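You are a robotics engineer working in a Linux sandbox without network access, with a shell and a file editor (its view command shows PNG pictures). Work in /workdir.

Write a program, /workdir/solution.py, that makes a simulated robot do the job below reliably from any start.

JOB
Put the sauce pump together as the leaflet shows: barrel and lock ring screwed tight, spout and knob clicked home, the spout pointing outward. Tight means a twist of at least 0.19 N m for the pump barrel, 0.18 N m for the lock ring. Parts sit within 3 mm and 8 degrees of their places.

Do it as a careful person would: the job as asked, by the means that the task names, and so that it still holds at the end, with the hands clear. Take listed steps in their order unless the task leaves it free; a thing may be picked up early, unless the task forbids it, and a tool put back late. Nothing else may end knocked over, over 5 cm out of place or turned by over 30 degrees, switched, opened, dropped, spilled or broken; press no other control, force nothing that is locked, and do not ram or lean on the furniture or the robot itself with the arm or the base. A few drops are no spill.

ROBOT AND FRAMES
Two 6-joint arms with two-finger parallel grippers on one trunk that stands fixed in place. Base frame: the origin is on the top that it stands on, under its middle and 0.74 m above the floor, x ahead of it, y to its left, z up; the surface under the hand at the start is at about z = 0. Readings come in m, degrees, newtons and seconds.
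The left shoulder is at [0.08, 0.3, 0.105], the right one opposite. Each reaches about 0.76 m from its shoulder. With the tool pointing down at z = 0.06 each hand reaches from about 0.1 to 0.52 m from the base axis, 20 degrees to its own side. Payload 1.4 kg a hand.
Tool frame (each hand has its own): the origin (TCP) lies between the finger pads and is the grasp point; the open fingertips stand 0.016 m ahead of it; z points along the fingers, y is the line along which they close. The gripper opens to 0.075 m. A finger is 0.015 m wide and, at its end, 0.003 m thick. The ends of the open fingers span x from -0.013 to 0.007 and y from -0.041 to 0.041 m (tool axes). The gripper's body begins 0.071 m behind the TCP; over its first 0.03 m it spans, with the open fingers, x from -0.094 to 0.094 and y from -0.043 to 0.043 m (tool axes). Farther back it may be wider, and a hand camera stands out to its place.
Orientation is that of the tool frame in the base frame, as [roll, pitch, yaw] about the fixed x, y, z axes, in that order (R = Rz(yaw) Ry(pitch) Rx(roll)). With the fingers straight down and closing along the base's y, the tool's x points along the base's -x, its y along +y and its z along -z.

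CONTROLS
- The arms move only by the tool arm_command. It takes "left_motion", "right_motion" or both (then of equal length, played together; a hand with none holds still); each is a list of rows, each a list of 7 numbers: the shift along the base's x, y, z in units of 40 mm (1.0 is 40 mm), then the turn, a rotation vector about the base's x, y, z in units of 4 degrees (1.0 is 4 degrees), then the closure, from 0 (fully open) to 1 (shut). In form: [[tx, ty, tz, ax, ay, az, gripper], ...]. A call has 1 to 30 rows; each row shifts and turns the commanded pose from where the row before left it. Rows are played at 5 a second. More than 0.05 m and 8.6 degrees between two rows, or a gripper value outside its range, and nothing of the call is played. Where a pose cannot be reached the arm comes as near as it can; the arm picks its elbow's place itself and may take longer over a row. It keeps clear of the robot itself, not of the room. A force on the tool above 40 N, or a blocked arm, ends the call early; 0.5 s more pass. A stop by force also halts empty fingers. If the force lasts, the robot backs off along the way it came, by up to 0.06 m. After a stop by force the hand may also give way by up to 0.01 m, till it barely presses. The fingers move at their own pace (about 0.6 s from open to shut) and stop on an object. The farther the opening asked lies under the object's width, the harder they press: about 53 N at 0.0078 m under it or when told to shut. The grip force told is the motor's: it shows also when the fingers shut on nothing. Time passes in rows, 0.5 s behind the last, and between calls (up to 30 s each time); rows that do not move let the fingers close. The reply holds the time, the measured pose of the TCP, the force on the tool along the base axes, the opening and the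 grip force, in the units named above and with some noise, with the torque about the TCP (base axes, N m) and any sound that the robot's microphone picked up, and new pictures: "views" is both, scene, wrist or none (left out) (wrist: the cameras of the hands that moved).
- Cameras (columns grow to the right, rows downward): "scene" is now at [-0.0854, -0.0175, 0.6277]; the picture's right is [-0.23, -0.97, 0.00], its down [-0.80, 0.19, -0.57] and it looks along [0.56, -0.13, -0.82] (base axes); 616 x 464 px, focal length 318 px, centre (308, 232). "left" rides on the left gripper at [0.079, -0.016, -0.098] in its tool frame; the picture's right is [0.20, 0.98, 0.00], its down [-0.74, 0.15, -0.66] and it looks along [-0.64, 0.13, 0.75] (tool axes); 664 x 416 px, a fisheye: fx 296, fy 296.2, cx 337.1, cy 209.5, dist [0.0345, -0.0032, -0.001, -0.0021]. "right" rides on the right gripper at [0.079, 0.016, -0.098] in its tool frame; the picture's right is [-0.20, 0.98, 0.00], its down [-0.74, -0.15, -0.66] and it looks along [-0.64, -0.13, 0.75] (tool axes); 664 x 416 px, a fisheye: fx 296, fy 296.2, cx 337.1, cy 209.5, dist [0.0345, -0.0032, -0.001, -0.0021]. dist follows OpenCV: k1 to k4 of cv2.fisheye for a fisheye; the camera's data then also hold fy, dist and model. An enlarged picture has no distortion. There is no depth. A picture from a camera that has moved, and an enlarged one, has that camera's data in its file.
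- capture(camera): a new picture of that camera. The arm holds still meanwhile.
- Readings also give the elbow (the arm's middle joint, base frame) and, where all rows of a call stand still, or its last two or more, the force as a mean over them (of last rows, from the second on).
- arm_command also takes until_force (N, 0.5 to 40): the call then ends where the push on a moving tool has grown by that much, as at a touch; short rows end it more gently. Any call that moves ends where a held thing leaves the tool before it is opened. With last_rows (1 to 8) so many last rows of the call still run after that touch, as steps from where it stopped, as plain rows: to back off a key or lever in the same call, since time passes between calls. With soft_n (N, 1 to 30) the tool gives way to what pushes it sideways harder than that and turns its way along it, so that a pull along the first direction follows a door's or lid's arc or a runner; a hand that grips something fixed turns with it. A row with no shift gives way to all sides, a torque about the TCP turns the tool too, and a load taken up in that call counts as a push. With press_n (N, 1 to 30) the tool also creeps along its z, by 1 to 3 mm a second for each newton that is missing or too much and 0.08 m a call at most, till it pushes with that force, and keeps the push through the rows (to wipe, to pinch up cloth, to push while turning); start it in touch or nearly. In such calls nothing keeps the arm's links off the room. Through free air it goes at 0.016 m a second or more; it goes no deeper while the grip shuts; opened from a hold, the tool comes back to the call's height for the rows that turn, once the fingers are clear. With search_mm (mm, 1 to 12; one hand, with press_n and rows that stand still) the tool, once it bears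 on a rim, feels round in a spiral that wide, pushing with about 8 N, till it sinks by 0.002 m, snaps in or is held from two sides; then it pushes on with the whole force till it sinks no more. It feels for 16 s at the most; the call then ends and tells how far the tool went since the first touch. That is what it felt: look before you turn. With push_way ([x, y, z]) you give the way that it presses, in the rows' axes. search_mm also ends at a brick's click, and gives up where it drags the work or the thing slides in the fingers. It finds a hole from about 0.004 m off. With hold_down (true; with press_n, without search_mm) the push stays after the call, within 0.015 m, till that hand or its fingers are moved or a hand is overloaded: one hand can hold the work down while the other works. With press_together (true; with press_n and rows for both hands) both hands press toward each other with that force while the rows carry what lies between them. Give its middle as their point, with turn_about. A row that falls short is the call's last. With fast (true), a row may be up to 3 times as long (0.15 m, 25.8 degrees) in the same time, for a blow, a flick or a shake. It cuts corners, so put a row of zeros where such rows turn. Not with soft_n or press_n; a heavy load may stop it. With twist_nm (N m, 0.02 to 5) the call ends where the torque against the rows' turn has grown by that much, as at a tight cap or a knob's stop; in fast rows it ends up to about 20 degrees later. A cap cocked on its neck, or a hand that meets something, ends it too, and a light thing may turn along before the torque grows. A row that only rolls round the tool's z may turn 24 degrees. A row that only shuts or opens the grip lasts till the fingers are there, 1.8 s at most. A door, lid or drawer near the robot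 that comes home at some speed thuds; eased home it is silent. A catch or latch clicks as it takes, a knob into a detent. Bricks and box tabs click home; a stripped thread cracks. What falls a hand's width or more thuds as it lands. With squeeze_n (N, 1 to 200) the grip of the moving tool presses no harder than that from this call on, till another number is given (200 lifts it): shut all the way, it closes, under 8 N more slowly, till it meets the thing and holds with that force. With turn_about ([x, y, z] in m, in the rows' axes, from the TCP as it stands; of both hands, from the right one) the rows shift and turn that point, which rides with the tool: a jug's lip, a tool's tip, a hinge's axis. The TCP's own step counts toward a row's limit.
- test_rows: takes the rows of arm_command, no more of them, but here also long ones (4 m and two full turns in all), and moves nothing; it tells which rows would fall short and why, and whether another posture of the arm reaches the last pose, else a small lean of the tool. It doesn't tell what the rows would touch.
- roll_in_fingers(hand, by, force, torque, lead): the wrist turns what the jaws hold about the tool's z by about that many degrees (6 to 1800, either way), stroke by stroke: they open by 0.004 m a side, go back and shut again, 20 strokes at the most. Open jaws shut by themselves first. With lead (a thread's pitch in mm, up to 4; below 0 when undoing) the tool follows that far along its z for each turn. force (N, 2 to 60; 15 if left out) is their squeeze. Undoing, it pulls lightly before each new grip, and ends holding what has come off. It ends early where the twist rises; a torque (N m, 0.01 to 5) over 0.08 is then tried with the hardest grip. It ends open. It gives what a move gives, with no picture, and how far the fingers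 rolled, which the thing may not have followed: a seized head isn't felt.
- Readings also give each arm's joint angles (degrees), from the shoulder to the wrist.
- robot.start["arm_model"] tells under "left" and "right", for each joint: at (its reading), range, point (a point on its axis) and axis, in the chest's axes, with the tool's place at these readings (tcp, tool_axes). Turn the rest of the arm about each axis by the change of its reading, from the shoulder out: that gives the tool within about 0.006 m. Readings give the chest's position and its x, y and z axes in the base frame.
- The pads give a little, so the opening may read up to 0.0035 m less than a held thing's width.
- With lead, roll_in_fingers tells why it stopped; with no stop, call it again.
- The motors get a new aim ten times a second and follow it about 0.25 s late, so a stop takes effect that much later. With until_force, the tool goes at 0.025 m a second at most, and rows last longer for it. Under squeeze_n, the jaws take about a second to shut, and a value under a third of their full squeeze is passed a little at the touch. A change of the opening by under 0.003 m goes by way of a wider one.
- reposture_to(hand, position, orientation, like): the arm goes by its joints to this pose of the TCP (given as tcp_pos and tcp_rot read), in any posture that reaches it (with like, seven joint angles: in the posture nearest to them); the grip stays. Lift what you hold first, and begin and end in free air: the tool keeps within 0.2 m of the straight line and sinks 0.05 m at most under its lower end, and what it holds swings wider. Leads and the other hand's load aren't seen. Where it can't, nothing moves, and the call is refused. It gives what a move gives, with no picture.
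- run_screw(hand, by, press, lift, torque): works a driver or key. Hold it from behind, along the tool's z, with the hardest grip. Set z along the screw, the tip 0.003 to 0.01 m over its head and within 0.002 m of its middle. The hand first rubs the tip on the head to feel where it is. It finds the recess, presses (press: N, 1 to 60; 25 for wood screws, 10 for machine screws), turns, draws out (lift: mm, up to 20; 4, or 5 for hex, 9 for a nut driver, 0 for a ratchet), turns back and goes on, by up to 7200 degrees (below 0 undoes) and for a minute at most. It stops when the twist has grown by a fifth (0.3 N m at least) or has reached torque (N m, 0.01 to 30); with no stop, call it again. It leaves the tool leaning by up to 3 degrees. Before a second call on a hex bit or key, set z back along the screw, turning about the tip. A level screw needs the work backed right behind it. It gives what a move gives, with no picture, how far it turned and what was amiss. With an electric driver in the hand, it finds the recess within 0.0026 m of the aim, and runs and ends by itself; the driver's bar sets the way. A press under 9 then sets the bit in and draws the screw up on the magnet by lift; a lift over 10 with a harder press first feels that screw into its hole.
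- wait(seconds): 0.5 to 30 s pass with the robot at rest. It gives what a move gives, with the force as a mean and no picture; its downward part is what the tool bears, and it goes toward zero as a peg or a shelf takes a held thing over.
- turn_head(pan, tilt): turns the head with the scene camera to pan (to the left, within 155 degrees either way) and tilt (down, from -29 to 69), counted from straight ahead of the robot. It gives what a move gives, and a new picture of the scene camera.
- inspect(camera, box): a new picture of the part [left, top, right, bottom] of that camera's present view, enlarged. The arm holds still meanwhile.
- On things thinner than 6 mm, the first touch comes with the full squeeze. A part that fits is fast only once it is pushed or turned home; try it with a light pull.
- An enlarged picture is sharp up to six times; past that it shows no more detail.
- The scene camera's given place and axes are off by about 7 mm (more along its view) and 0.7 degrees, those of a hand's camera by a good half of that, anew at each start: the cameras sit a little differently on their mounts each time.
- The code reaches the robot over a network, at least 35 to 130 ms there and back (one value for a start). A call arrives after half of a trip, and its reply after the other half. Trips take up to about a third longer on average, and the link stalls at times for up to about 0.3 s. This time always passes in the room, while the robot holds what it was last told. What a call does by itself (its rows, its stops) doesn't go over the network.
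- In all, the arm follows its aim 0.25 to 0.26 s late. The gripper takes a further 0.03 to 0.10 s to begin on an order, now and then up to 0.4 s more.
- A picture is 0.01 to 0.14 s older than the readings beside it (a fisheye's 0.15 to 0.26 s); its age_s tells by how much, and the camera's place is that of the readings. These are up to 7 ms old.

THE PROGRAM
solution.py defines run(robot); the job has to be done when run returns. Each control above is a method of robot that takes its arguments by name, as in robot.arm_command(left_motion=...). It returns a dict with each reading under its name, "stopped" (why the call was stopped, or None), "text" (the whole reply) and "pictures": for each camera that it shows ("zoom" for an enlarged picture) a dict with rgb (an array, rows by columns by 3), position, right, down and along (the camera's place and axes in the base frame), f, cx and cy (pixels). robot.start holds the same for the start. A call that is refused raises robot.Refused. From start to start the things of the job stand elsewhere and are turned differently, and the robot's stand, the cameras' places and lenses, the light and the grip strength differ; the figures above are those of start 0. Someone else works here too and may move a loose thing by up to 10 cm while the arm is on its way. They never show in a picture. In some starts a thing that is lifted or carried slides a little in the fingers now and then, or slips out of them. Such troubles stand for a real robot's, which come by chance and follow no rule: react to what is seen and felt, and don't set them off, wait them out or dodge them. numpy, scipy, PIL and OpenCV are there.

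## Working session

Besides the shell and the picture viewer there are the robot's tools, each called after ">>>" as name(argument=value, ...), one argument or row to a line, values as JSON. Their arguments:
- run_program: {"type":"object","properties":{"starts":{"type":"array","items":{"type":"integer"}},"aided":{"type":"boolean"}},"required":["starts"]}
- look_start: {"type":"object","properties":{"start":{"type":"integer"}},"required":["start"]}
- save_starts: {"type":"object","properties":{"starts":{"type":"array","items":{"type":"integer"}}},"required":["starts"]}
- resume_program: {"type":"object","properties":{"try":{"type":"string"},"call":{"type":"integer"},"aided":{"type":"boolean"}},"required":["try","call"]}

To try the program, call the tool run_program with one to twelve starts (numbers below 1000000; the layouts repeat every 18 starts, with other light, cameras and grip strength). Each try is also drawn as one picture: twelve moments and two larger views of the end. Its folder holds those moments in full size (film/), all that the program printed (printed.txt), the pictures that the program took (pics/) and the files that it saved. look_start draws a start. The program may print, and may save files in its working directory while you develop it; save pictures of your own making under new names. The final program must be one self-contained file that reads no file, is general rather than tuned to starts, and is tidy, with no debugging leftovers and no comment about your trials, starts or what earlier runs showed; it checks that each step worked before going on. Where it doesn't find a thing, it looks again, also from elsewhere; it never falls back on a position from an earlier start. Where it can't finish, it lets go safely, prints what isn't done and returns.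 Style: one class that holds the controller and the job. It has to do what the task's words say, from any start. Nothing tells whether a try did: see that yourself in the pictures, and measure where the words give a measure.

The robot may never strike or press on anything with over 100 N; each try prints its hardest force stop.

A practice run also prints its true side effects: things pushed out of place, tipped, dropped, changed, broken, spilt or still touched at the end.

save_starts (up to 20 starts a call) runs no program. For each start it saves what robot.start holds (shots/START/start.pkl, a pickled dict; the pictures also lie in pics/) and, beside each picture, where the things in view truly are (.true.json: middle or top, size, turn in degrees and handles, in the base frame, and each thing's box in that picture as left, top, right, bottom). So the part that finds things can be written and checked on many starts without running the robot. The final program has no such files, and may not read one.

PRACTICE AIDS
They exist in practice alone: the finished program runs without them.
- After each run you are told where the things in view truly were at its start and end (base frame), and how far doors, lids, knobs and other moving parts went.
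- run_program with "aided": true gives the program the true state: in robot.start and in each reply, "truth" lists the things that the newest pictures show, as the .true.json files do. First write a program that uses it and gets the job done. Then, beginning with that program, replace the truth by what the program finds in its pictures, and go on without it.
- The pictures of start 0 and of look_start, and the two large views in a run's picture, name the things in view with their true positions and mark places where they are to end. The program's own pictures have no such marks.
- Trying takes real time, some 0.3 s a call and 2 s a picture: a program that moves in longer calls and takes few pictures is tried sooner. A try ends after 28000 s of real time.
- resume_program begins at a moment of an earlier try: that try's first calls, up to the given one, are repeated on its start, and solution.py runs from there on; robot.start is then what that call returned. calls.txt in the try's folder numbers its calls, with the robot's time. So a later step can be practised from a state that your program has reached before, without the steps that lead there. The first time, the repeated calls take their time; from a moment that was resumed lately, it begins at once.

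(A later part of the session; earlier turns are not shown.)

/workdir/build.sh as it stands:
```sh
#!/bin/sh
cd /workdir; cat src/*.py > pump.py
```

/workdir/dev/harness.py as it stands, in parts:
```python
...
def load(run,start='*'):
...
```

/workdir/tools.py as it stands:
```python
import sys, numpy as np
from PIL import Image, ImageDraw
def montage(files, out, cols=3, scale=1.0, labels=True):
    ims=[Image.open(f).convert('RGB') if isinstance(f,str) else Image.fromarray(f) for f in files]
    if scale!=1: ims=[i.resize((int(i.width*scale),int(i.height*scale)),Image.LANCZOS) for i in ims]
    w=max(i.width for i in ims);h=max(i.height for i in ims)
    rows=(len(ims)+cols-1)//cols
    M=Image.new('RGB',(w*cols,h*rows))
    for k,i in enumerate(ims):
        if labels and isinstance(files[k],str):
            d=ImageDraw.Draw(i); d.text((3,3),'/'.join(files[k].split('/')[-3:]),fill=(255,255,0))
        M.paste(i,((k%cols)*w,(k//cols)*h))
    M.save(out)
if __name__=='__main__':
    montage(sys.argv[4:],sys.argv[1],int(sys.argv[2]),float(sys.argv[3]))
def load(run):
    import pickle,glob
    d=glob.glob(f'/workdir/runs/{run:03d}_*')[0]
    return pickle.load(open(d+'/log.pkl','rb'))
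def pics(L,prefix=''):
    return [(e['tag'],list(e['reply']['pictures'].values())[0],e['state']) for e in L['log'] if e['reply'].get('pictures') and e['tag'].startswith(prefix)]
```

```bash
cd /workdir && cat src/70_handling.py src/80_fitting.py; cat dev/rig.py; cat solution.py
```

```text
    def measure(self, camera, name, T, spread, pivot=None, points=None):
        """The pose of a part near T and its fit_score, from an enlarged picture."""
        picture = self.close_up(camera, apply(T, SURFACES[name]) if points is None else points)
        return self.fit(picture, name, T, spread, pivot)

    def hiding(self, without):
        """Tells how far points lie from all that may hide the named parts."""
        hands = [(inverse(self.tool(hand)), self.width(hand)) for hand in SIDE]
        solids = self.solids(without) + [(SHAPES[load.name], self.held(hand))
                                         for hand, load in self.load.items() if load and load.name not in without]

        def hidden(points):
            fingers = [finger_distance(apply(back, points), width) - MM for back, width in hands]
            return np.minimum.reduce(fingers + [distance_to(solids, points)])

        return hidden

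    def fit(self, picture, name, T, spread, pivot=None):
        return locate(picture, SHAPES[name], T, T if pivot is None else pivot, np.array(spread, float), self.hiding([name]))

    def pump_points(self):
        return np.vstack([apply(self.parts[name], SURFACES[name]) for name in self.fitted])

    def place_pump(self, T):
        self.parts.update({name: T @ seat for name, seat in self.fitted.items()})

    def fit_pump(self, picture, focus, spread):
        """Sees where the pump, as far as it is built, stands; focus is the point that matters most."""
        solids = [(SHAPES[name], seat) for name, seat in self.fitted.items() if name not in INNER_PARTS]
        T, score = locate(picture, solids, self.site, pose(p=focus), np.array(spread, float), self.hiding(self.fitted))
        self.place_pump(T)
        return score

    # ------------------------------------------------------------ taking and placing

    def settle(self, hand, T, within=0.4 * MM, step=0.008):
        """Moves straight to T and corrects what the joints' friction leaves."""
        for _ in range(6):
            stopped = self.move(hand, T, step)["stopped"]
            if stopped:
                raise Trouble(f"the {hand} arm was stopped: {stopped}")
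            miss = (self.tool(hand) - T)[:3, 3]
            if norm(miss * (1, 1, 0.6)) < within:
                break

    def pick_lift(self, name):
        return top(name) - GRIPS[name].low * MM + 0.015

    def choose(self, name, source, target, lift, hands=SIDE, tilts=TILTS):
        """The hand, the grasp and the two approaches by which a part is best taken from source to target."""
        options, obstacles = [], self.obstacles(without=[name])
        for hand, turn, tilt in product(hands, GRIPS[name].turns, tilts):
            arm, held = self.arms[hand], grasp(name, turn, tilt)
            put = best_approach(arm, name, turned_copies(name, target), held, lift, obstacles)
            take = put and best_approach(arm, name, turned_copies(name, source), held, self.pick_lift(name), obstacles)
            if take:
                options.append((take.merit + put.merit - abs(tilt) / 20, hand, held, take, put))
        return max(options, key=lambda option: option[0])[1:] if options else None

    def pick(self, hand, name, held, approach):
        """Looks at a part from above it, takes it and lifts it."""
        grip, lift = GRIPS[name], self.pick_lift(name)
        self.park(OTHER[hand])
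        self.set_opening(hand, approach.opening)
        self.travel(hand, joints_for(self.arms[hand], shifted(approach.place @ held, UP * lift)))
        spread = standing_spread(SHAPES[name], 1.5 * MM, 1.5 * DEG)
        T, score = self.measure(hand, name, self.parts[name], spread)
        if score < 0.3:
            raise Trouble(f"the {name} is not where it was")
        T = pose(approach.place[:3, :3], T[:3, 3]) if is_round(name) else T
        self.settle(hand, shifted(T @ held, UP * lift), MM)
        self.settle(hand, T @ held, 0.6 * MM)
        self.set_opening(hand, 0, squeeze_n=grip.force)
        self.play(hand, [], rest=2)
        if not -5 * MM < self.width(hand) - grip.width * MM < 3 * MM:
            raise Trouble(f"the fingers missed the {name}")
        place = inverse(self.tool(hand)) @ T
        self.load[hand] = Load(name, shifted(place, (0, -apply(place, (grip.x * MM, 0, grip.low * MM))[1], 0)))
        del self.parts[name]
        self.move(hand, shifted(self.tool(hand), UP * lift), rest=1)
        self.measure_load(hand)

    def held(self, hand):
        return self.tool(hand) @ self.load[hand].place

    def measure_load(self, hand, picture=None):
        """Sees how the part sits in the fingers."""
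        name, tool = self.load[hand].name, self.tool(hand)
        picture = picture or self.close_up(hand, apply(self.held(hand), SURFACES[name]))
        spread = (MM, 0.3 * MM, MM, 0.5 * DEG, 2 * DEG, 0.5 * DEG)
        T, score = self.fit(picture, name, self.held(hand), spread, tool @ pose(p=(0, 0, 0.008)))
        self.load[hand] = Load(name, inverse(tool) @ T)
        return score

    def holding(self, hand, T):
        """The tool's pose that puts the held part at T; a round part keeps the turn that the hand has."""
        name, place = self.load[hand]
        if is_round(name):
            T = T @ standing(0, 0, 0, heading(inverse(T) @ self.tool(hand) @ place))
        return T @ inverse(place)

    def release(self, hand, opening, lift):
        name, place = self.load[hand]
        self.parts[name], self.load[hand] = self.tool(hand) @ place, None
        self.set_opening(hand, opening)
        self.move(hand, shifted(self.tool(hand), UP * lift), rest=1)

    def free_places(self, name, near):
        """Standing poses with room round the part, those nearest to a point first."""
        others = self.obstacles(without=[name])
        others, body = cKDTree(others[others[:, 2] < 0.2, :2]), SURFACES[name][::5]
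        grid = np.array(list(product(np.arange(0.12, 0.46, 0.03), np.arange(-0.36, 0.37, 0.03))))
        for spot in grid[np.argsort(norm(grid - near))]:
            for yaw in range(0, 360, 360 if is_round(name) else 45):
                T = standing(*spot, 0, yaw * DEG)
                if others.query(apply(T, body)[:, :2])[0].min() > 0.025:
                    yield T

    def carry(self, name, target):
        """Takes a part to another place on the bench."""
        hand, held, take, put = self.choose(name, self.parts[name], target, self.pick_lift(name))
        self.pick(hand, name, held, take)
        self.travel(hand, joints_for(self.arms[hand], shifted(put.place, UP * 0.025) @ inverse(self.load[hand].place)))
        self.measure_load(hand)
        self.settle(hand, self.holding(hand, shifted(put.place, UP * 3 * MM)), MM)
        self.move(hand, self.holding(hand, shifted(put.place, -UP * MM)), MM)
        self.release(hand, put.opening, self.pick_lift(name))
        self.parts[name] = self.measure(hand, name, target, standing_spread(SHAPES[name], 2 * MM, 2 * DEG))[0]

    def plan(self, name, target, lift, hands=SIDE, tilts=TILTS):
        """As choose, but first takes the part to a better place if it cannot go from where it is."""
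        source = self.parts[name]
        if self.choose(name, source, target, lift, hands, tilts) is None:
            for place in self.free_places(name, (source[:2, 3] + target[:2, 3]) / 2):
                if self.choose(name, source, place, self.pick_lift(name)) and self.choose(name, place, target, lift, hands, tilts):
                    self.carry(name, place)
                    break
        return self.choose(name, self.parts[name], target, lift, hands, tilts)

    # ------------------------------------------------------------ fitting and screwing

    def push(self, hand):
        return self.state.get(hand + "_mean force", self.state[hand + "_force"])[2]

    def press(self, hand, force):
        """Bears down with about this force; the push stays until the hand moves or opens."""
        for _ in range(5):
            missing = force - self.push(hand)
            if missing < 1.5 or self.move(hand, shifted(self.tool(hand), -UP * missing / 2500), MM, rest=2)["stopped"]:
                break

    def lower(self, hand, T, force, step=MM):
        """Lowers the held part slowly toward T and tells how far above T it stays."""
        self.move(hand, self.holding(hand, T), step, until_force=force, rest=2)
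        return (self.held(hand) - T)[2, 3]

    def turn(self, hand, axis, angle, sink=0.0, step=6 * DEG, **options):
        """Turns the hand about the upright line through axis, sinking on the way; tells how far it turned."""
        start, count = self.tool(hand), int(abs(angle) / step) + 1
        about = standing(*axis[:2])
        path = [joints_for(self.arms[hand], about @ standing(0, 0, -sink * share, angle * share) @ inverse(about) @ start)
                for share in np.arange(1, count + 1) / count]
        self.play(hand, path, rest=2, **options)
        return wrapped(heading(self.tool(hand)) - heading(start) - angle / 2) + angle / 2

    def sweep(self, hand, name, tilt):
        """The longest range of turns through which the hand can screw the part: its start and its length in degrees."""
        arm, obstacles, opening = self.arms[hand], self.obstacles(without=[name]), GRIPS[name].width * MM + 0.009
        free = []
        for turn in range(0, 360, 10):
            tool = standing(*self.parts[name][:3, 3]) @ grasp(name, turn, tilt)
            q, high = joints_for(arm, tool), obstacles[obstacles[:, 2] > tool[2, 3] - 0.018]
            free.append(joint_room(q) > 4 * DEG and abs(q[5]) < 100 * DEG and hand_clearance(hand, tool, opening, high) > 6 * MM
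                        and arm_clearance(hand, q, obstacles) > 0.012)
        lengths = [next((k for k in range(19) if not free[(first - k) % 36]), 19) - 1 for first in range(36)]
        first = int(np.argmax(lengths))
        return first * 10, lengths[first] * 10

    def regrip(self, hand, name, turn, tilt):
        """Sees where the pump has got to, and shuts the open fingers on one of its parts."""
        self.play(hand, [], rest=1)
        focus, points = self.parts[name][:3, 3], self.pump_points()
        picture = self.close_up(hand, points[norm(points - focus) < 0.09])
        self.fit_pump(picture, focus, (2 * MM, 2 * MM, 0.3 * MM, 0.1 * DEG, 0.1 * DEG, 2 * DEG))
        self.site = standing(*self.parts["foot"][:2, 3], 0, heading(self.parts["foot"]))
        self.settle(hand, standing(*self.parts[name][:3, 3]) @ grasp(name, turn, tilt), 0.6 * MM)
        self.set_opening(hand, 0, squeeze_n=GRIPS[name].force)
        self.play(hand, [], rest=2)

    def screw(self, name):
        """Screws a part that rests on its thread down, stroke by stroke, and tightens it."""
        ways = [(hand, tilt, *self.sweep(hand, name, tilt)) for hand in SIDE for tilt in (0, 5, 10, 15)]
        hand, tilt, first, length = max(ways, key=lambda way: way[3] - 4 * way[1])
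        print(ways, hand, tilt)
        opening, total = GRIPS[name].width * MM + 0.009, 0
        self.park(OTHER[hand])
        self.set_opening(hand, opening + 0.004)
        self.travel(hand, joints_for(self.arms[hand], standing(*self.parts[name][:3, 3] + UP * 0.012) @ grasp(name, first, tilt)))
        for stroke in range(20):
            self.regrip(hand, name, first, tilt)
            self.press(hand, 5)
            axis = self.parts[name][:3, 3]
            turned = -self.turn(hand, axis, -length * DEG, PITCH * length / 360, twist_nm=0.15)
            total += turned
            self.show(hand,f'stroke {stroke} {turned/DEG:.0f} total {total/DEG:.0f} site {self.site[:2,3]*1e3} {heading(self.site)/DEG:.1f}')
            snug = self.state["stopped"]
            self.fitted[name] = shifted(self.fitted[name], -UP * PITCH * turned / (2 * np.pi))
            self.set_opening(hand, opening)
            back = turned - snug_turn(length) if snug else turned
            self.turn(hand, axis, back, step=8 * DEG)
            if snug:
                break
        self.regrip(hand, name, first - snug_turn(length) / DEG, tilt)
        return hand

    def at_seat(self, name, height):
        """The pose of a part in line with its seat, at this height in mm."""
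        return self.parts["foot"] @ standing(SEATS[name].x * MM, 0, height * MM)

    def bring(self, name, hands=SIDE, tilts=TILTS):
        """Takes a part and holds it over its seat."""
        seat = SEATS[name]
        lift = (seat.clear - seat.let_go + 10) * MM
        hand, held, take, put = self.plan(name, self.at_seat(name, seat.let_go), lift, hands, tilts)
        print(name, hand, 'tilt', np.round(180-lean(held)/DEG), 'merit', np.round([take.merit, put.merit], 2))
        self.pick(hand, name, held, take)
        self.travel(hand, joints_for(self.arms[hand], shifted(put.place, UP * lift) @ inverse(self.load[hand].place)))
        return hand, put

    def sight(self, hand, focus):
        """Sees the held part and the pump in one picture."""
        self.play(hand, [], rest=2)
        points = self.pump_points()
        points = np.vstack([points[norm(points - focus) < 0.07], apply(self.held(hand), SURFACES[self.load[hand].name])])
        picture = self.close_up(hand, points)
        self.measure_load(hand, picture)
        return self.fit_pump(picture, focus, (MM, MM, 0.3 * MM, 0.1 * DEG, 0.1 * DEG, 0.3 * DEG))

    def align(self, hand, goal):
        """Takes the held part to the pose that goal() gives, till the hand camera shows it there."""
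        for _ in range(4):
            self.settle(hand, self.holding(hand, goal()))
            self.sight(hand, goal()[:3, 3])
            print('   miss',(self.held(hand) - goal())[:3, 3]*1e3, lean(inverse(goal())@self.held(hand))/DEG)
            if norm((self.held(hand) - goal())[:2, 3]) < 0.5 * MM:
                break
"""dev only: logging, checkpoints and resuming"""
import sys,os,time,glob,pickle,traceback
sys.path[:0]=['/workdir','/workdir/dev']
from pump import *
from harness import Logged,rundir
np.set_printoptions(precision=2,suppress=True,linewidth=220)
class Rig(PumpAssembler):
    def __init__(s,robot,resume=None):
        s.robot=Logged(robot);PumpAssembler.__init__(s,s.robot)
        if resume:
            d=rundir(resume[0],resume[2] if len(resume)>2 else '*')
            n,state,lens=pickle.load(open(f'{d}/cp_{resume[1]}.pkl','rb'))
            s.__dict__.update(state);s.robot.n=n
            drift=max(norm(np.array(robot.start[h+'_tcp_pos'])-s.state[h+'_tcp_pos']) for h in SIDE) if 'clock' in robot.start else -1
            if 'clock' in robot.start: s.state=robot.start
            s.robot.start=dict(robot.start,pictures=lens);print('resumed at',n,'drift',drift)
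    def checkpoint(s,name):
        st={k:v for k,v in s.__dict__.items() if k!='robot'};st['state']={k:v for k,v in s.state.items() if k!='pictures'}
        lens={c:dict(p,rgb=np.zeros(np.shape(p['rgb'])[:2],bool)) for c,p in s.robot.start['pictures'].items()}
        pickle.dump((s.robot.n,st,lens),open(f'cp_{name}.pkl','wb'));print(f'## checkpoint {name} call {s.robot.n} clock {s.state["clock"]} cpu {time.process_time():.0f}')
    def show(s,h,label='',T=None):
        U=s.tool(h);st=s.state
        e='' if T is None else f' err {(U-T)[:3,3]*1e3} {rotation_vector(U[:3,:3]@T[:3,:3].T)/DEG}'
        print(label,f'p {U[:3,3]*1e3}{e} F {st.get(h+"_mean force",st[h+"_force"])} M {st[h+"_moment"]} w {st[h+"_width"]*1e3:.1f} g {st[h+"_grasp_force"]}',st['stopped'] or '')
def guarded(job,f):
    try: f(job)
    except Exception: traceback.print_exc(file=sys.stdout)
    job.robot.save()
def overlay(p,shape,T,T0=None,size=420,label=''):
    eye=p['pose'][:3,3];u=project(p,apply(T,outline(shape,apply(inverse(T),eye))[0]))
    h,w=p['rgb'].shape[:2];v=u.clip(0,[w,h]);c=(v.max(0)+v.min(0))/2;k=max(np.ptp(v,axis=0).max()*0.62,20)
    a=size/2/k;M=np.array([[a,0,size/2-(c[0]-.5)*a-.5],[0,a,size/2-(c[1]-.5)*a-.5]])
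    im=cv2.warpAffine(p['rgb'],M,(size,size),flags=cv2.INTER_CUBIC).clip(0,255).astype(np.uint8)
    for v in (u-c)*a+size/2-.5: cv2.circle(im,tuple(int(x*16) for x in v),14,(0,255,255),-1,cv2.LINE_AA,4)
    cv2.putText(im,label,(3,14),0,.45,(255,255,0),1,cv2.LINE_AA)
    return im
def _fit(s,picture,name,T,spread,pivot=None):
    U,sc=PumpAssembler.fit(s,picture,name,T,spread,pivot)
    d=(U-T)[:3,3]*1e3;w=rotation_vector(U[:3,:3]@T[:3,:3].T)/DEG
    if s.verbose: print(f'  [{s.robot.n}] fit {name} {sc:.2f} at {U[:3,3]*1e3} d {d} w {w}')
    cv2.imwrite(f'fit_{s.robot.n:04d}_{name.replace(" ","_")}.jpg',overlay(picture,SHAPES[name],U,label=f'{s.robot.n} {name} {sc:.2f}')[...,::-1])
    return U,sc
Rig.fit=_fit;Rig.verbose=True
def truth(s,*names):
    for t in s.state.get('truth',[]):
        if any(n in t['name'] for n in names): print('  truth',{k:v for k,v in t.items() if k not in('box','boxes')})
Rig.truth=truth
def truth(s,*names):
    if not any(any(n in t['name'] for n in names) for t in s.state.get('truth',[])): s.picture('scene')
    print('    T:',' | '.join(f"{t['name']} {np.array(t['centre'])*1e3} y{t['yaw']} t{t['tilt']} z{np.array(t['foot_top_z'])*1e3}" for t in s.state.get('truth',[]) if any(n in t['name'] for n in names)))
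Rig.truth=truth
def look(s,*names):
    F=s.parts['foot'];s.close_up('scene',apply(F,[(x,y,z) for x in(-.04,.11) for y in(-.04,.04) for z in(0,.18)]));s.truth(*names)
Rig.look=look

def _fit_pump(s,picture,focus,spread):
    T=s.site;sc=PumpAssembler.fit_pump(s,picture,focus,spread);U=s.parts['foot']
    d=(apply(U@inverse(T),focus)-focus)*1e3;w=rotation_vector(U[:3,:3]@T[:3,:3].T)/DEG
    if s.verbose: print(f'  [{s.robot.n}] pump {sc:.2f} at {U[:3,3]*1e3} d {d} w {w}')
    im=picture['rgb'].clip(0,255).astype(np.uint8)[...,::-1].copy();im=cv2.resize(im,None,fx=1.5,fy=1.5,interpolation=cv2.INTER_CUBIC)
    solids=[(SHAPES[n],seat) for n,seat in s.fitted.items() if n not in INNER_PARTS]
    for v in project(picture,seen_outline(picture,solids,U,s.hiding(s.fitted))[0])*1.5-.5: cv2.circle(im,tuple(int(x*16) for x in v),16,(255,255,0),-1,cv2.LINE_AA,4)
    for h,l in s.load.items():
        if l:
            for v in project(picture,seen_outline(picture,SHAPES[l.name],s.held(h),s.hiding([l.name]))[0])*1.5-.5: cv2.circle(im,tuple(int(x*16) for x in v),16,(0,255,0),-1,cv2.LINE_AA,4)
    cv2.putText(im,f'{s.robot.n} {sc:.2f}',(3,18),0,.6,(0,255,255),1,cv2.LINE_AA);cv2.imwrite(f'pump_{s.robot.n:04d}.jpg',im)
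    return sc
Rig.fit_pump=_fit_pump

def scene(j,*names):
    for h in SIDE: j.park(h)
    j.place_pump(j.site)
    p=j.close_up('scene',j.pump_points());j.fit_pump(p,j.site[:3,3],(3*MM,3*MM,0,0,0,3*DEG));j.site=j.parts['foot']
    if names: j.truth(*names)
    return p
def guarded(job,f):
    try: f(job)
    except Exception: traceback.print_exc(file=sys.stdout)
    job.checkpoint('end');job.robot.save()
def tail(r):
    return [l for l in r['text'].split('\n') if not l.startswith(('left','right','clock','chest','head','truth'))]
def refit(j,p,n,spread):
    T,sc=j.fit(p,n,j.parts[n],spread);j.fitted[n]=inverse(j.site)@T;j.place_pump(j.site)
import sys; sys.path.insert(0,'/workdir/dev')
from rig import *
def go(j):
    h='right';j.verbose=False;T=j.tool(h)
    for k in range(14):
        r=j.play(h,[joints_for(j.arms[h],shifted(j.tool(h),-UP*d)) for d in (.001,.002,.003)],rest=2)
        j.picture('scene');t={t['name']:t for t in j.state['truth']}
        print(f'z {j.held(h)[2,3]*1e3:.1f} F',r[h+'_mean force'],[(t[k]['foot_top_z']) for k in ('plunger','plunger knob') if k in t],r.get('heard',''),r['stopped'] or '')
        if j.push(h)>30: break
    j.set_opening(h,.05);j.move(h,shifted(j.tool(h),UP*.045),rest=2);j.load[h]=None;scene(j,'plunger','collar','foot')
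def run(robot): guarded(Rig(robot,(34,'end')),go)
```

```bash
cd /workdir; ls dev runs shots; cat dev/harness.py dev/worlds.py dev/pp.py
```

```text
dev:
__pycache__
base.py
harness.py
pp.py
rig.py
study1.py
study2.py
study3.py
study4.py
t_arm.py
t_b2.py
t_ball.py
t_c.py
t_dims.py
t_dims2.py
t_dims3.py
t_dims4.py
t_false.py
t_false2.py
t_find.py
t_finger.py
t_glint.py
t_low.py
t_scene.py
t_servo.py
t_servo2.py
t_site.py
t_spring.py
t_stand.py
t_views.py
t_wall.py
worlds.py

runs:
002_start0
003_start0
004_start0
005_start0
006_start0
007_start1
007_start10
007_start11
007_start12
007_start2
007_start3
007_start4
007_start5
007_start6
007_start7
007_start8
007_start9
008_start0
009_start0
010_start1
010_start2
010_start3
010_start4
010_start5
010_start6
011_start0
012_start0
013_start0
014_start0
015_start0
016_start0
017_start0
018_start0
019_start0
020_start0
021_start0
022_start0
023_start0
024_start0
025_start0
026_start0
027_start0
028_start0
029_start0
030_start0
031_start0
032_start0
033_start0
034_start0
035_start0

shots:
0
1
10
11
12
13
14
15
16
17
2
3
4
5
6
7
8
9
"""dev only: logs calls (without pixels) so that runs can be studied offline"""
import os, pickle, json, glob, numpy as np
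class Logged:
    def __init__(s,robot,first=0):
        s._r=robot;s.start=robot.start;s.Refused=robot.Refused;s.log=[];s.n=first;s.tag='';s.extra={}
    def __getattr__(s,name):
        f=getattr(s._r,name)
        def g(**k):
            s.n+=1
            r=f(**k)
            e={a:b for a,b in r.items() if a!='pictures'}
            e['pictures']={c:{a:b for a,b in p.items() if a!='rgb'} for c,p in r.get('pictures',{}).items()}
            s.log.append(dict(n=s.n,name=name,args=k,tag=s.tag,reply=e))
            return r
        return g
    def save(s):
        pickle.dump(dict(log=s.log,extra=s.extra,start={a:b for a,b in s.start.items() if a!='pictures'}),open('log.pkl','wb'))
def rundir(run,start='*'): return glob.glob(f'/workdir/runs/{run:03d}_start{start}')[0]
def load(run,start='*'):
    L=pickle.load(open(rundir(run,start)+'/log.pkl','rb'));L['dir']=rundir(run,start);state=L['start']
    for e in L['log']:
        if 'clock' in e['reply']: state=e['reply']
        e['state']=state
    fs=sorted((f for f in glob.glob(L['dir']+'/pics/*.png') if not os.path.basename(f).startswith('000_')),key=lambda f:int(os.path.basename(f).split('_')[0]))
    es=[e for e in L['log'] if e['reply']['pictures']]
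    if len(fs)!=len(es): print('picture count differs',len(fs),len(es))
    for e,f in zip(es[::-1],fs[::-1]): e['file']=f
    return L
def picture(L,e):
    from PIL import Image
    (c,p),=e['reply']['pictures'].items();p=dict(p)
    p['rgb']=np.array(Image.open(e['file']).convert('RGB')).astype(np.float32)
    return p
def pictures(L,prefix=''):
    return [(e,picture(L,e)) for e in L['log'] if e['reply']['pictures'] and e['tag'].startswith(prefix)]
import sys;sys.path[:0]=['/workdir','/workdir/dev']
from rig import *
TRUE={'valve foot':'foot','large ball':'large ball','small ball':'small ball','pump barrel':'barrel','return spring':'spring','plunger':'plunger','lid gasket':'gasket','pump lid':'lid','lock ring':'ring','portion collar':'collar','plunger knob':'knob','spout tube':'spout'}
OFF={'foot':-.026,'lid':-.025,'spout':-.0275}
T18=pickle.load(open('/workdir/tmp/truth18.pkl','rb'))
def world(s):
    W={}
    for t in T18[s]:
        n=TRUE.get(t['name'])
        if n is None: continue
        if n in W and n=='collar': n='second collar'
        W[n]=standing(*t['centre'][:2],0,t['yaw']*DEG)@standing(OFF.get(n,0),0)
    if 'spout' in W: W['stand']=W['spout']@standing(.001,0);W['spout']=shifted(W['spout'],UP*.004)
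    return W
COL={'steel':(150,150,150),'wire':(255,150,0),'white':(255,255,255),'red':(0,0,255),'black':(20,20,20),'yellow':(0,220,255),'green':(0,160,0)}
def draw(W,extra=(),label='',k=380):
    im=np.full((int(.65*k),int(1.1*k),3),(110,90,80),np.uint8)
    px=lambda p:(int((.55-p[1])*k),int((.6-p[0])*k))
    for p in FIXTURE_POINTS: cv2.circle(im,px(p),1,(60,60,60),-1)
    for n,T in W.items():
        for p in apply(T,SURFACES[n]): cv2.circle(im,px(p),1,COL[SHAPES[n].colour] if n!='barrel' else (255,0,255),-1)
    for p in extra: cv2.circle(im,px(p),1,(255,255,0),-1)
    cv2.putText(im,label,(3,14),0,.5,(255,255,255),1);return im
if __name__=='__main__':
    ims=[draw(world(s),[(x,y,0) for x in (.16,.28) for y in np.arange(-.06,.061,.01)],f'{s} n={len(world(s))}') for s in range(18)]
    cv2.imwrite('/workdir/tmp/a.png',np.vstack([np.hstack([np.pad(i,((2,2),(2,2),(0,0))) for i in ims[r*3:r*3+3]]) for r in range(6)]))
"""python3 dev/pp.py run[:start] cols scale filter... : montage of logged pictures (filter: scene|left|right|call numbers a-b)"""
import sys;sys.path[:0]=['/workdir','/workdir/dev']
from harness import *
import tools,os
from PIL import Image,ImageDraw
r=sys.argv[1].split(':');L=load(int(r[0]),r[1] if len(r)>1 else '*');fs=[]
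cams=[a for a in sys.argv[4:] if a.isalpha()];rs=[[int(x) for x in a.split('-')] for a in sys.argv[4:] if not a.isalpha()]
for e in L['log']:
    if 'file' in e and (not cams or e['args'].get('camera') in cams) and (not rs or any(a[0]<=e['n']<=a[-1] for a in rs)):
        im=Image.open(e['file']).convert('RGB');k=float(sys.argv[3])/max(im.size);im=im.resize((int(im.width*k),int(im.height*k)),Image.LANCZOS)
        ImageDraw.Draw(im).text((3,3),f"{e['n']} {e['args'].get('camera')}",fill=(255,255,0));fs.append(np.array(im))
if os.path.exists('/workdir/tmp/a.png'): os.remove('/workdir/tmp/a.png')
print(len(fs));tools.montage(fs[:24],'/workdir/tmp/a.png',int(sys.argv[2]))
```

View /workdir/start0/pics/000_scene.png

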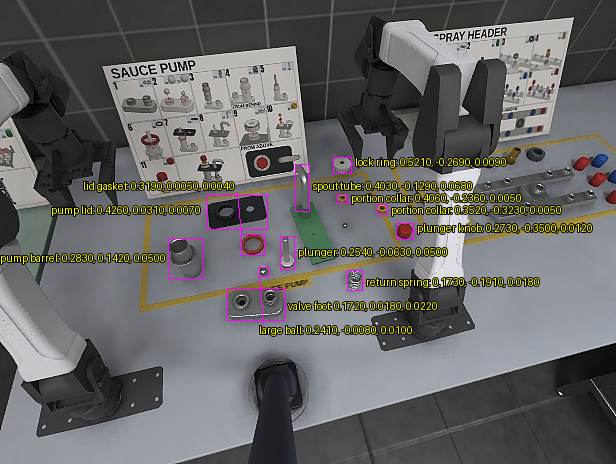

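```bash
cd /workdir && python3 dev/worlds.py && cat dev/t_site.py | head -60; cat dev/t_wall.py | head -30
```

```text
import sys;sys.path[:0]=['/workdir','/workdir/dev']
from rig import *
arms={h:Arm(h,np.zeros(24),nominal_mount(h)) for h in SIDE}
ORDER=['foot','barrel','plunger','gasket','lid','spout','ring','collar','second collar','knob']
def pts(F,upto):
    return np.vstack([FIXTURE_POINTS]+[apply(F@(standing(SEATS[n].x*MM,0,SEATS[n].height*MM) if n!='foot' else np.eye(4)),SURFACES[n]) for n in ORDER[:ORDER.index(upto)]])
def sweep(h,name,F,tilt,room=4):
    obs=pts(F,name);free=[]
    for turn in range(0,360,10):
        ok=True
        for z in (6,0):
            tool=standing(*F[:2,3],(SEATS[name].height+z)*MM)@grasp(name,turn,tilt);q=joints_for(arms[h],tool)
            ok=ok and joint_room(q)>room*DEG and hand_clearance(h,tool,GRIPS[name].width*MM+.008,obs[obs[:,2]>tool[2,3]-.018])>4*MM and arm_clearance(h,q,obs)>.012
        free.append(ok)
    L=[next((k for k in range(25) if not free[(f-k)%36]),25)-1 for f in range(36)]
    return max(L)*10
if __name__=='__main__':
  for x in (.16,.2,.24,.28,.32):
    for y in (-.06,0,.05):
        az=np.arctan2(.3-y,.06-x)/DEG
        F=standing(x,y,0,az*DEG)
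        print(x,y,round(az),'barrel',[sweep('left','barrel',F,t) for t in (0,5,10)],'ring',[[sweep('left','ring',standing(x,y,0,(az+d)*DEG),t) for t in (0,5,10)] for d in (-40,-20,0)],'right',[sweep('right','ring',standing(x,y,0,(az-40)*DEG),t) for t in (0,10)])
import sys;sys.path[:0]=['/workdir','/workdir/dev']
from t_find import *
ims=[]
for s in range(1,13):
    L=LL[s];w=pictures(L,'scene')[0][1];w['pose']=S[s][0];walls=leaflet_walls(w,S[s][1])
    im=w['rgb'].astype(np.uint8).copy()
    for u in project(w,walls[(walls[:,2]==0)|(walls[:,2]>.265)]): cv2.circle(im,(int(u[0]),int(u[1])),1,(255,0,0),-1)
    ims.append(im[:230])
montage(ims,'/workdir/tmp/a.png',3,1)
```

View /workdir/tmp/a.png

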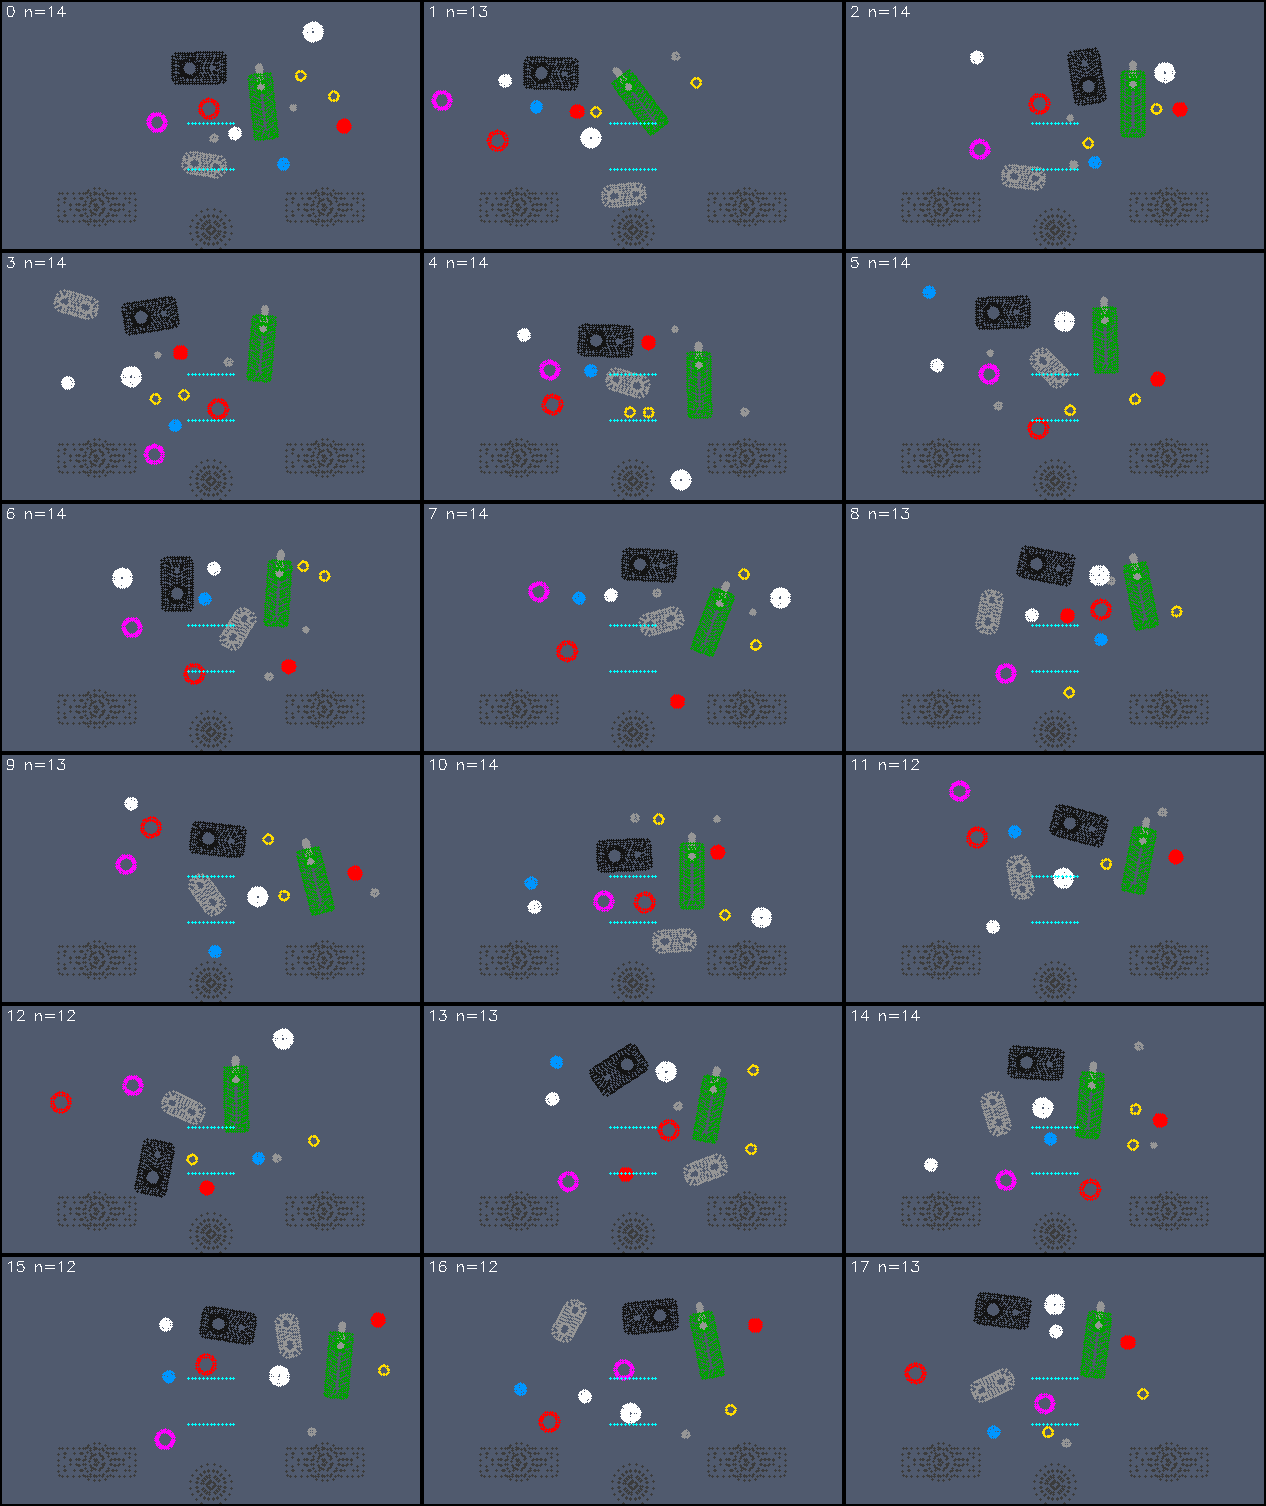

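```bash
cd /workdir && cat dev/t_find.py | head -30; ./build.sh; rm -f tmp/a.png; python3 dev/t_wall.py; grep -h "pump 0\." runs/0{20,28,30,31,33,34}_start0/printed.txt | awk '{printf "%s%s ", $1,$3}'; echo; grep -h "fit " runs/0{13,20,28,30,31,33,34}_start0/printed.txt | sed 's/ at .*//' | tr -s ' ' | tr '\n' ';'
```

```text
import sys;sys.path[:0]=['/workdir','/workdir/dev']
from t_dims import *
OFF.update(foot=-.026,stand=-.0265,spout=-.0275);TRUE['second collar']='portion collar'
def scene(s):
    L=LL[s];whole=pictures(L,'scene')[0][1];whole['pose']=S[s][0];tiles=[p for e,p in pictures(L,'tile')]
    return whole,mosaic(whole,tiles)
def truths(s,name):
    return [standing(*t['centre'][:2],0,t['yaw']*DEG)@standing(OFF.get(name,0),0) for t in [e for e in LL[s]['log'] if e['tag']=='scene'][0]['reply']['truth'] if t['name']==TRUE[name]]
ORDER=['lid','stand','spout','barrel','foot','plunger','gasket','knob','ring','collar','second collar','spring','large ball','small ball']
if __name__=='__main__':
  for s in map(int,sys.argv[1:]):
    t0=time.time();w,p=scene(s);fr=S[s][1];solids=[];out=[];W={}
    walls=leaflet_walls(w,fr)
    spots=bench_spots(fr,walls)
    for name in ORDER:
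        sh=SHAPES[name];tr=truths(s,name)
        if name=='spout':
            T=W['stand']@pose(rot_y(2*DEG),(-.001,0,.004));T,sc=locate(p,sh,T,T,np.array([.7e-3,.7e-3,3e-4,.01,.01,.1]),lambda q:distance_to(solids,q))
        else: T,sc=find_standing(p,sh,spots,solids)
        if T is None: out.append(name[:7]+':none');continue
        e=min([norm((T-U)[:2,3]) for U in tr]+[9]);solids.append((sh,T));W[name]=T

        out.append(f"{name[:7]}:{sc:.2f}"+('' if e<.0012 else f'({e*1e3:.1f})' if e<.01 or 0 else f" ??{T[:2,3].round(3)}" if not tr or 'ball' in name and 0 else f' WRONG{T[:2,3].round(3)}{tr[0][:2,3].round(3)}'))
    print(s,' '.join(out),round(time.time()-t0),flush=True)
    im=p['rgb'].clip(0,255).astype(np.uint8)
    for u in np.vstack([project(p,walls)]+[project(p,seen_outline(p,SHAPES[n],T)[0]) for n,T in W.items()]): cv2.circle(im,(int(u[0]),int(u[1])),2,(0,255,255),-1)
    cv2.imwrite(f'/workdir/tmp/m{s}.png',im[...,::-1])
    pickle.dump((W,walls,fr),open(f'/workdir/tmp/world{s}.pkl','wb'))
[474]0.75 [496]0.84 [501]0.85 [504]0.82 [520]0.74 [539]0.79 [547]0.78 [555]0.79 [560]0.78 [563]0.78 [569]0.71 [577]0.65 [580]0.71 00.62 10.66 20.68 30.66 40.67 50.68 60.67 70.68 80.69 90.68 100.67 110.65 
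 [100] fit foot 0.58; [107] fit foot 0.56; [109] fit foot 0.54; [115] fit foot 0.52; [121] fit foot 0.47; [129] fit foot 0.54; [131] fit foot 0.55; [137] fit foot 0.53; [140] fit foot 0.63; [145] fit large ball 0.51; [156] fit large ball 0.56; [158] fit large ball 0.61; [159] fit foot 0.57; [175] fit small ball 0.83; [182] fit small ball 0.40; [184] fit small ball 0.72; [185] fit foot 0.56; [320] fit barrel 0.69; [321] fit foot 0.60; [326] fit spring 0.55; [335] fit spring 0.63; [339] fit spring 0.64; [340] fit barrel 0.64; [359] fit plunger 0.79; [368] fit plunger 0.68; [371] fit plunger 0.75; [372] fit barrel 0.61; [392] fit gasket 0.97; [402] fit gasket 0.83; [405] fit gasket 0.72; [407] fit barrel 0.62; [474] fit lid 0.85; [478] fit spout 0.68; [486] fit spout 0.62; [488] fit spout 0.87; [496] fit spout 0.85; [501] fit spout 0.80; [504] fit spout 0.00; [520] fit spout 0.75; [520] fit plunger 0.75; [523] fit ring 0.64; [530] fit ring 0.62; [532] fit ring 0.63; [539] fit ring 0.57; [547] fit ring 0.58; [555] fit ring 0.59; [560] fit ring 0.58; [563] fit ring 0.56; [569] fit ring 0.60; [577] fit ring 0.59; [580] fit ring 0.58; [710] fit ring 0.54; [710] fit plunger 0.63; [757] fit collar 0.87; [795] fit second collar 0.77;
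```

View /workdir/tmp/a.png

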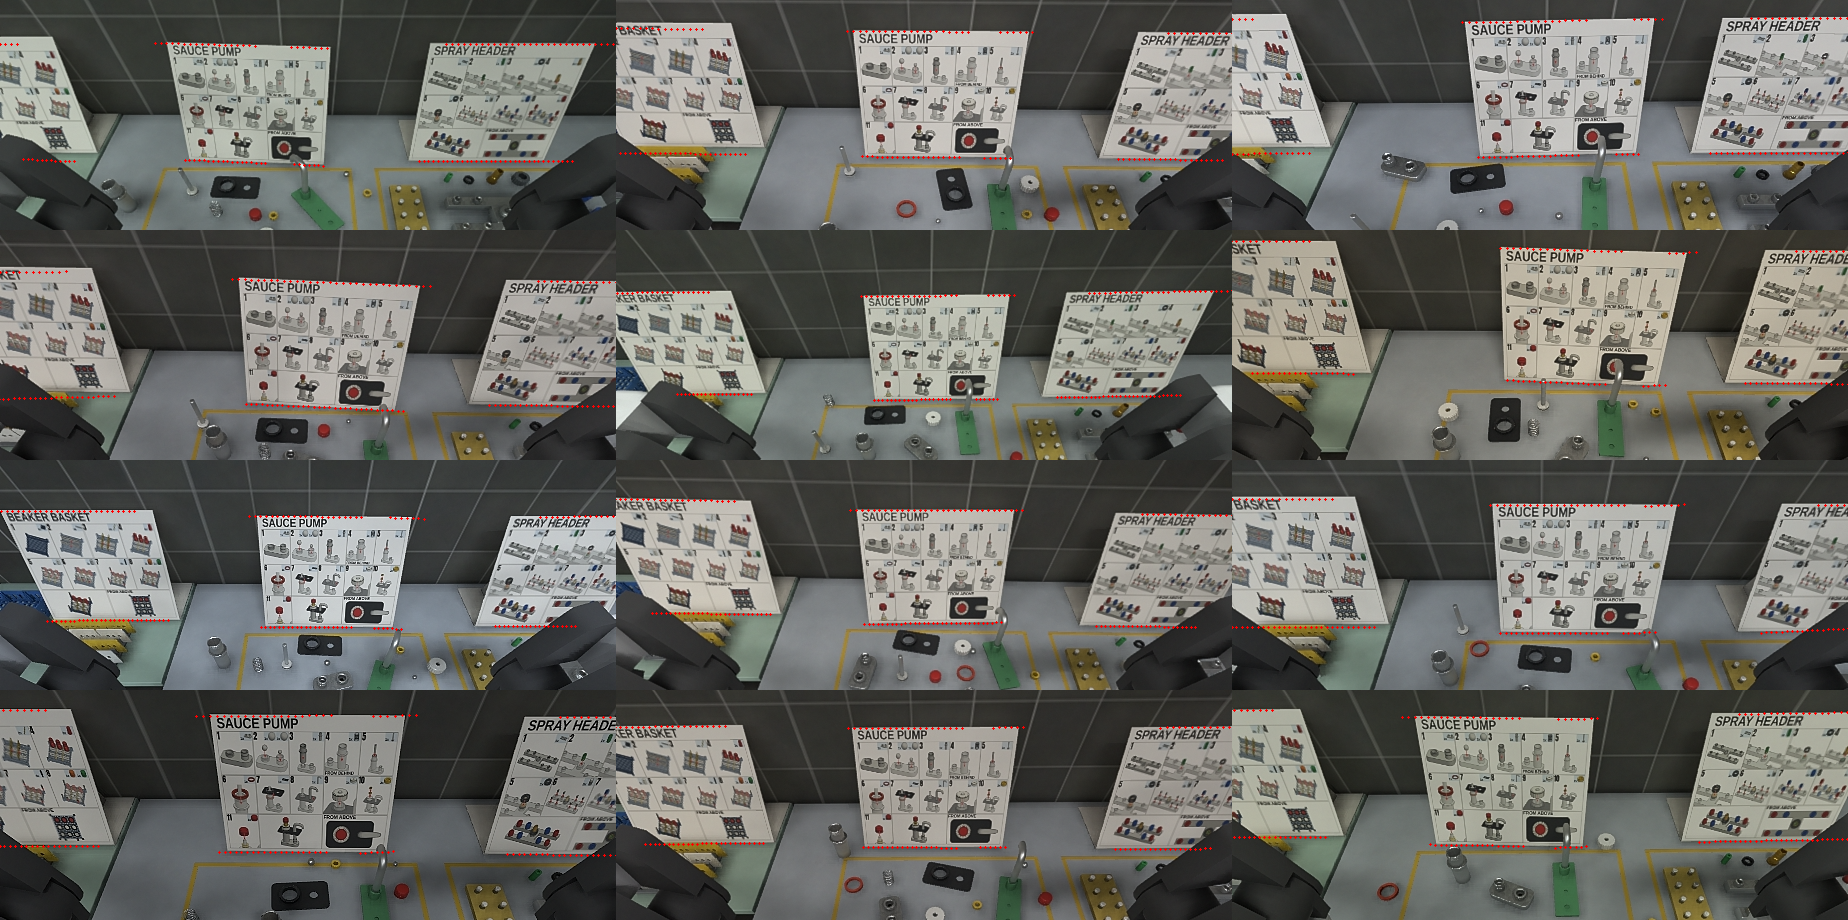

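```bash
cd /workdir && python3 - <<'E'
import sys;sys.path[:0]=['.','dev']
from harness import *
for r in (28,30,31,33,34,35):
    L=load(r)
    for e in L['log']:
        R=e['reply']
        if R.get('heard') or (R.get('stopped') and r!=33) or 'search_mm' in e['args']:
            print(r,e['n'],{k:v for k,v in e['args'].items() if 'motion' not in k},'|',R.get('heard'),'|',R.get('stopped'),'|',[l[:200] for l in R['text'].split('\n') if not l.startswith(('left','right','clock','chest','head','truth'))])
E
cat runs/033_start0/printed.txt | tail -16 | cut -c1-220; ls runs/033_start0 | head -30 | tr '\n' ' '
```

```text
picture count differs 8 7
28 502 {'press_n': 4, 'search_mm': 4, 'push_way': [0, 0, -1]} | snap | stopped in row 2 (right hand): it sank and bears again, or is held from two sides; the commanded pose is now the measured one | ['the right tool went since the first touch: [-0.0002, 0.0003, -0.0008]', 'heard: snap', 'stopped in row 2 (right hand): it sank and bears again, or is held from two sides; the commanded pose is now the measured one']
picture count differs 13 12
30 578 {'press_n': 5, 'search_mm': 3, 'push_way': [0, 0, -1]} | None | None | ['the right tool went since the first touch: [0.0, 0.0002, -0.0006]']
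picture count differs 14 13
picture count differs 2 1
picture count differs 22 21
picture count differs 15 14
35 829 {} | snap | None | ['heard: snap']
resumed at 705 drift 0.0013453624047073782
  [710] fit ring 0.54 at [158.2   -5.39 108.26] d [0.   0.03 0.76] w [-0.16 -0.65 -0.  ]
  [710] fit plunger 0.63 at [158.09  -5.54  65.99] d [-0.01  0.   -0.01] w [ 0.03  0.04 -0.  ]
## checkpoint ring call 710 clock 1264.2 cpu 4
Traceback (most recent call last):
  File "/workdir/dev/rig.py", line 77, in guarded
    try: f(job)
         ~^^^^^
  File "solution.py", line 11, in go
    h,put=j.bring(n);j.measure_load(h)
          ~~~~~~~^^^
  File "/workdir/pump.py", line 1487, in bring
    hand, held, take, put = self.plan(name, self.at_seat(name, seat.height), lift, hands, tilts)
    ^^^^^^^^^^^^^^^^^^^^^
TypeError: cannot unpack non-iterable NoneType object
## checkpoint end call 710 clock 1264.2 cpu 121
calls.txt cp_end.pkl cp_ring.pkl film film.png fit_0710_plunger.jpg fit_0710_ring.jpg log.pkl pics printed.txt pump_0710.jpg solution.py 
```

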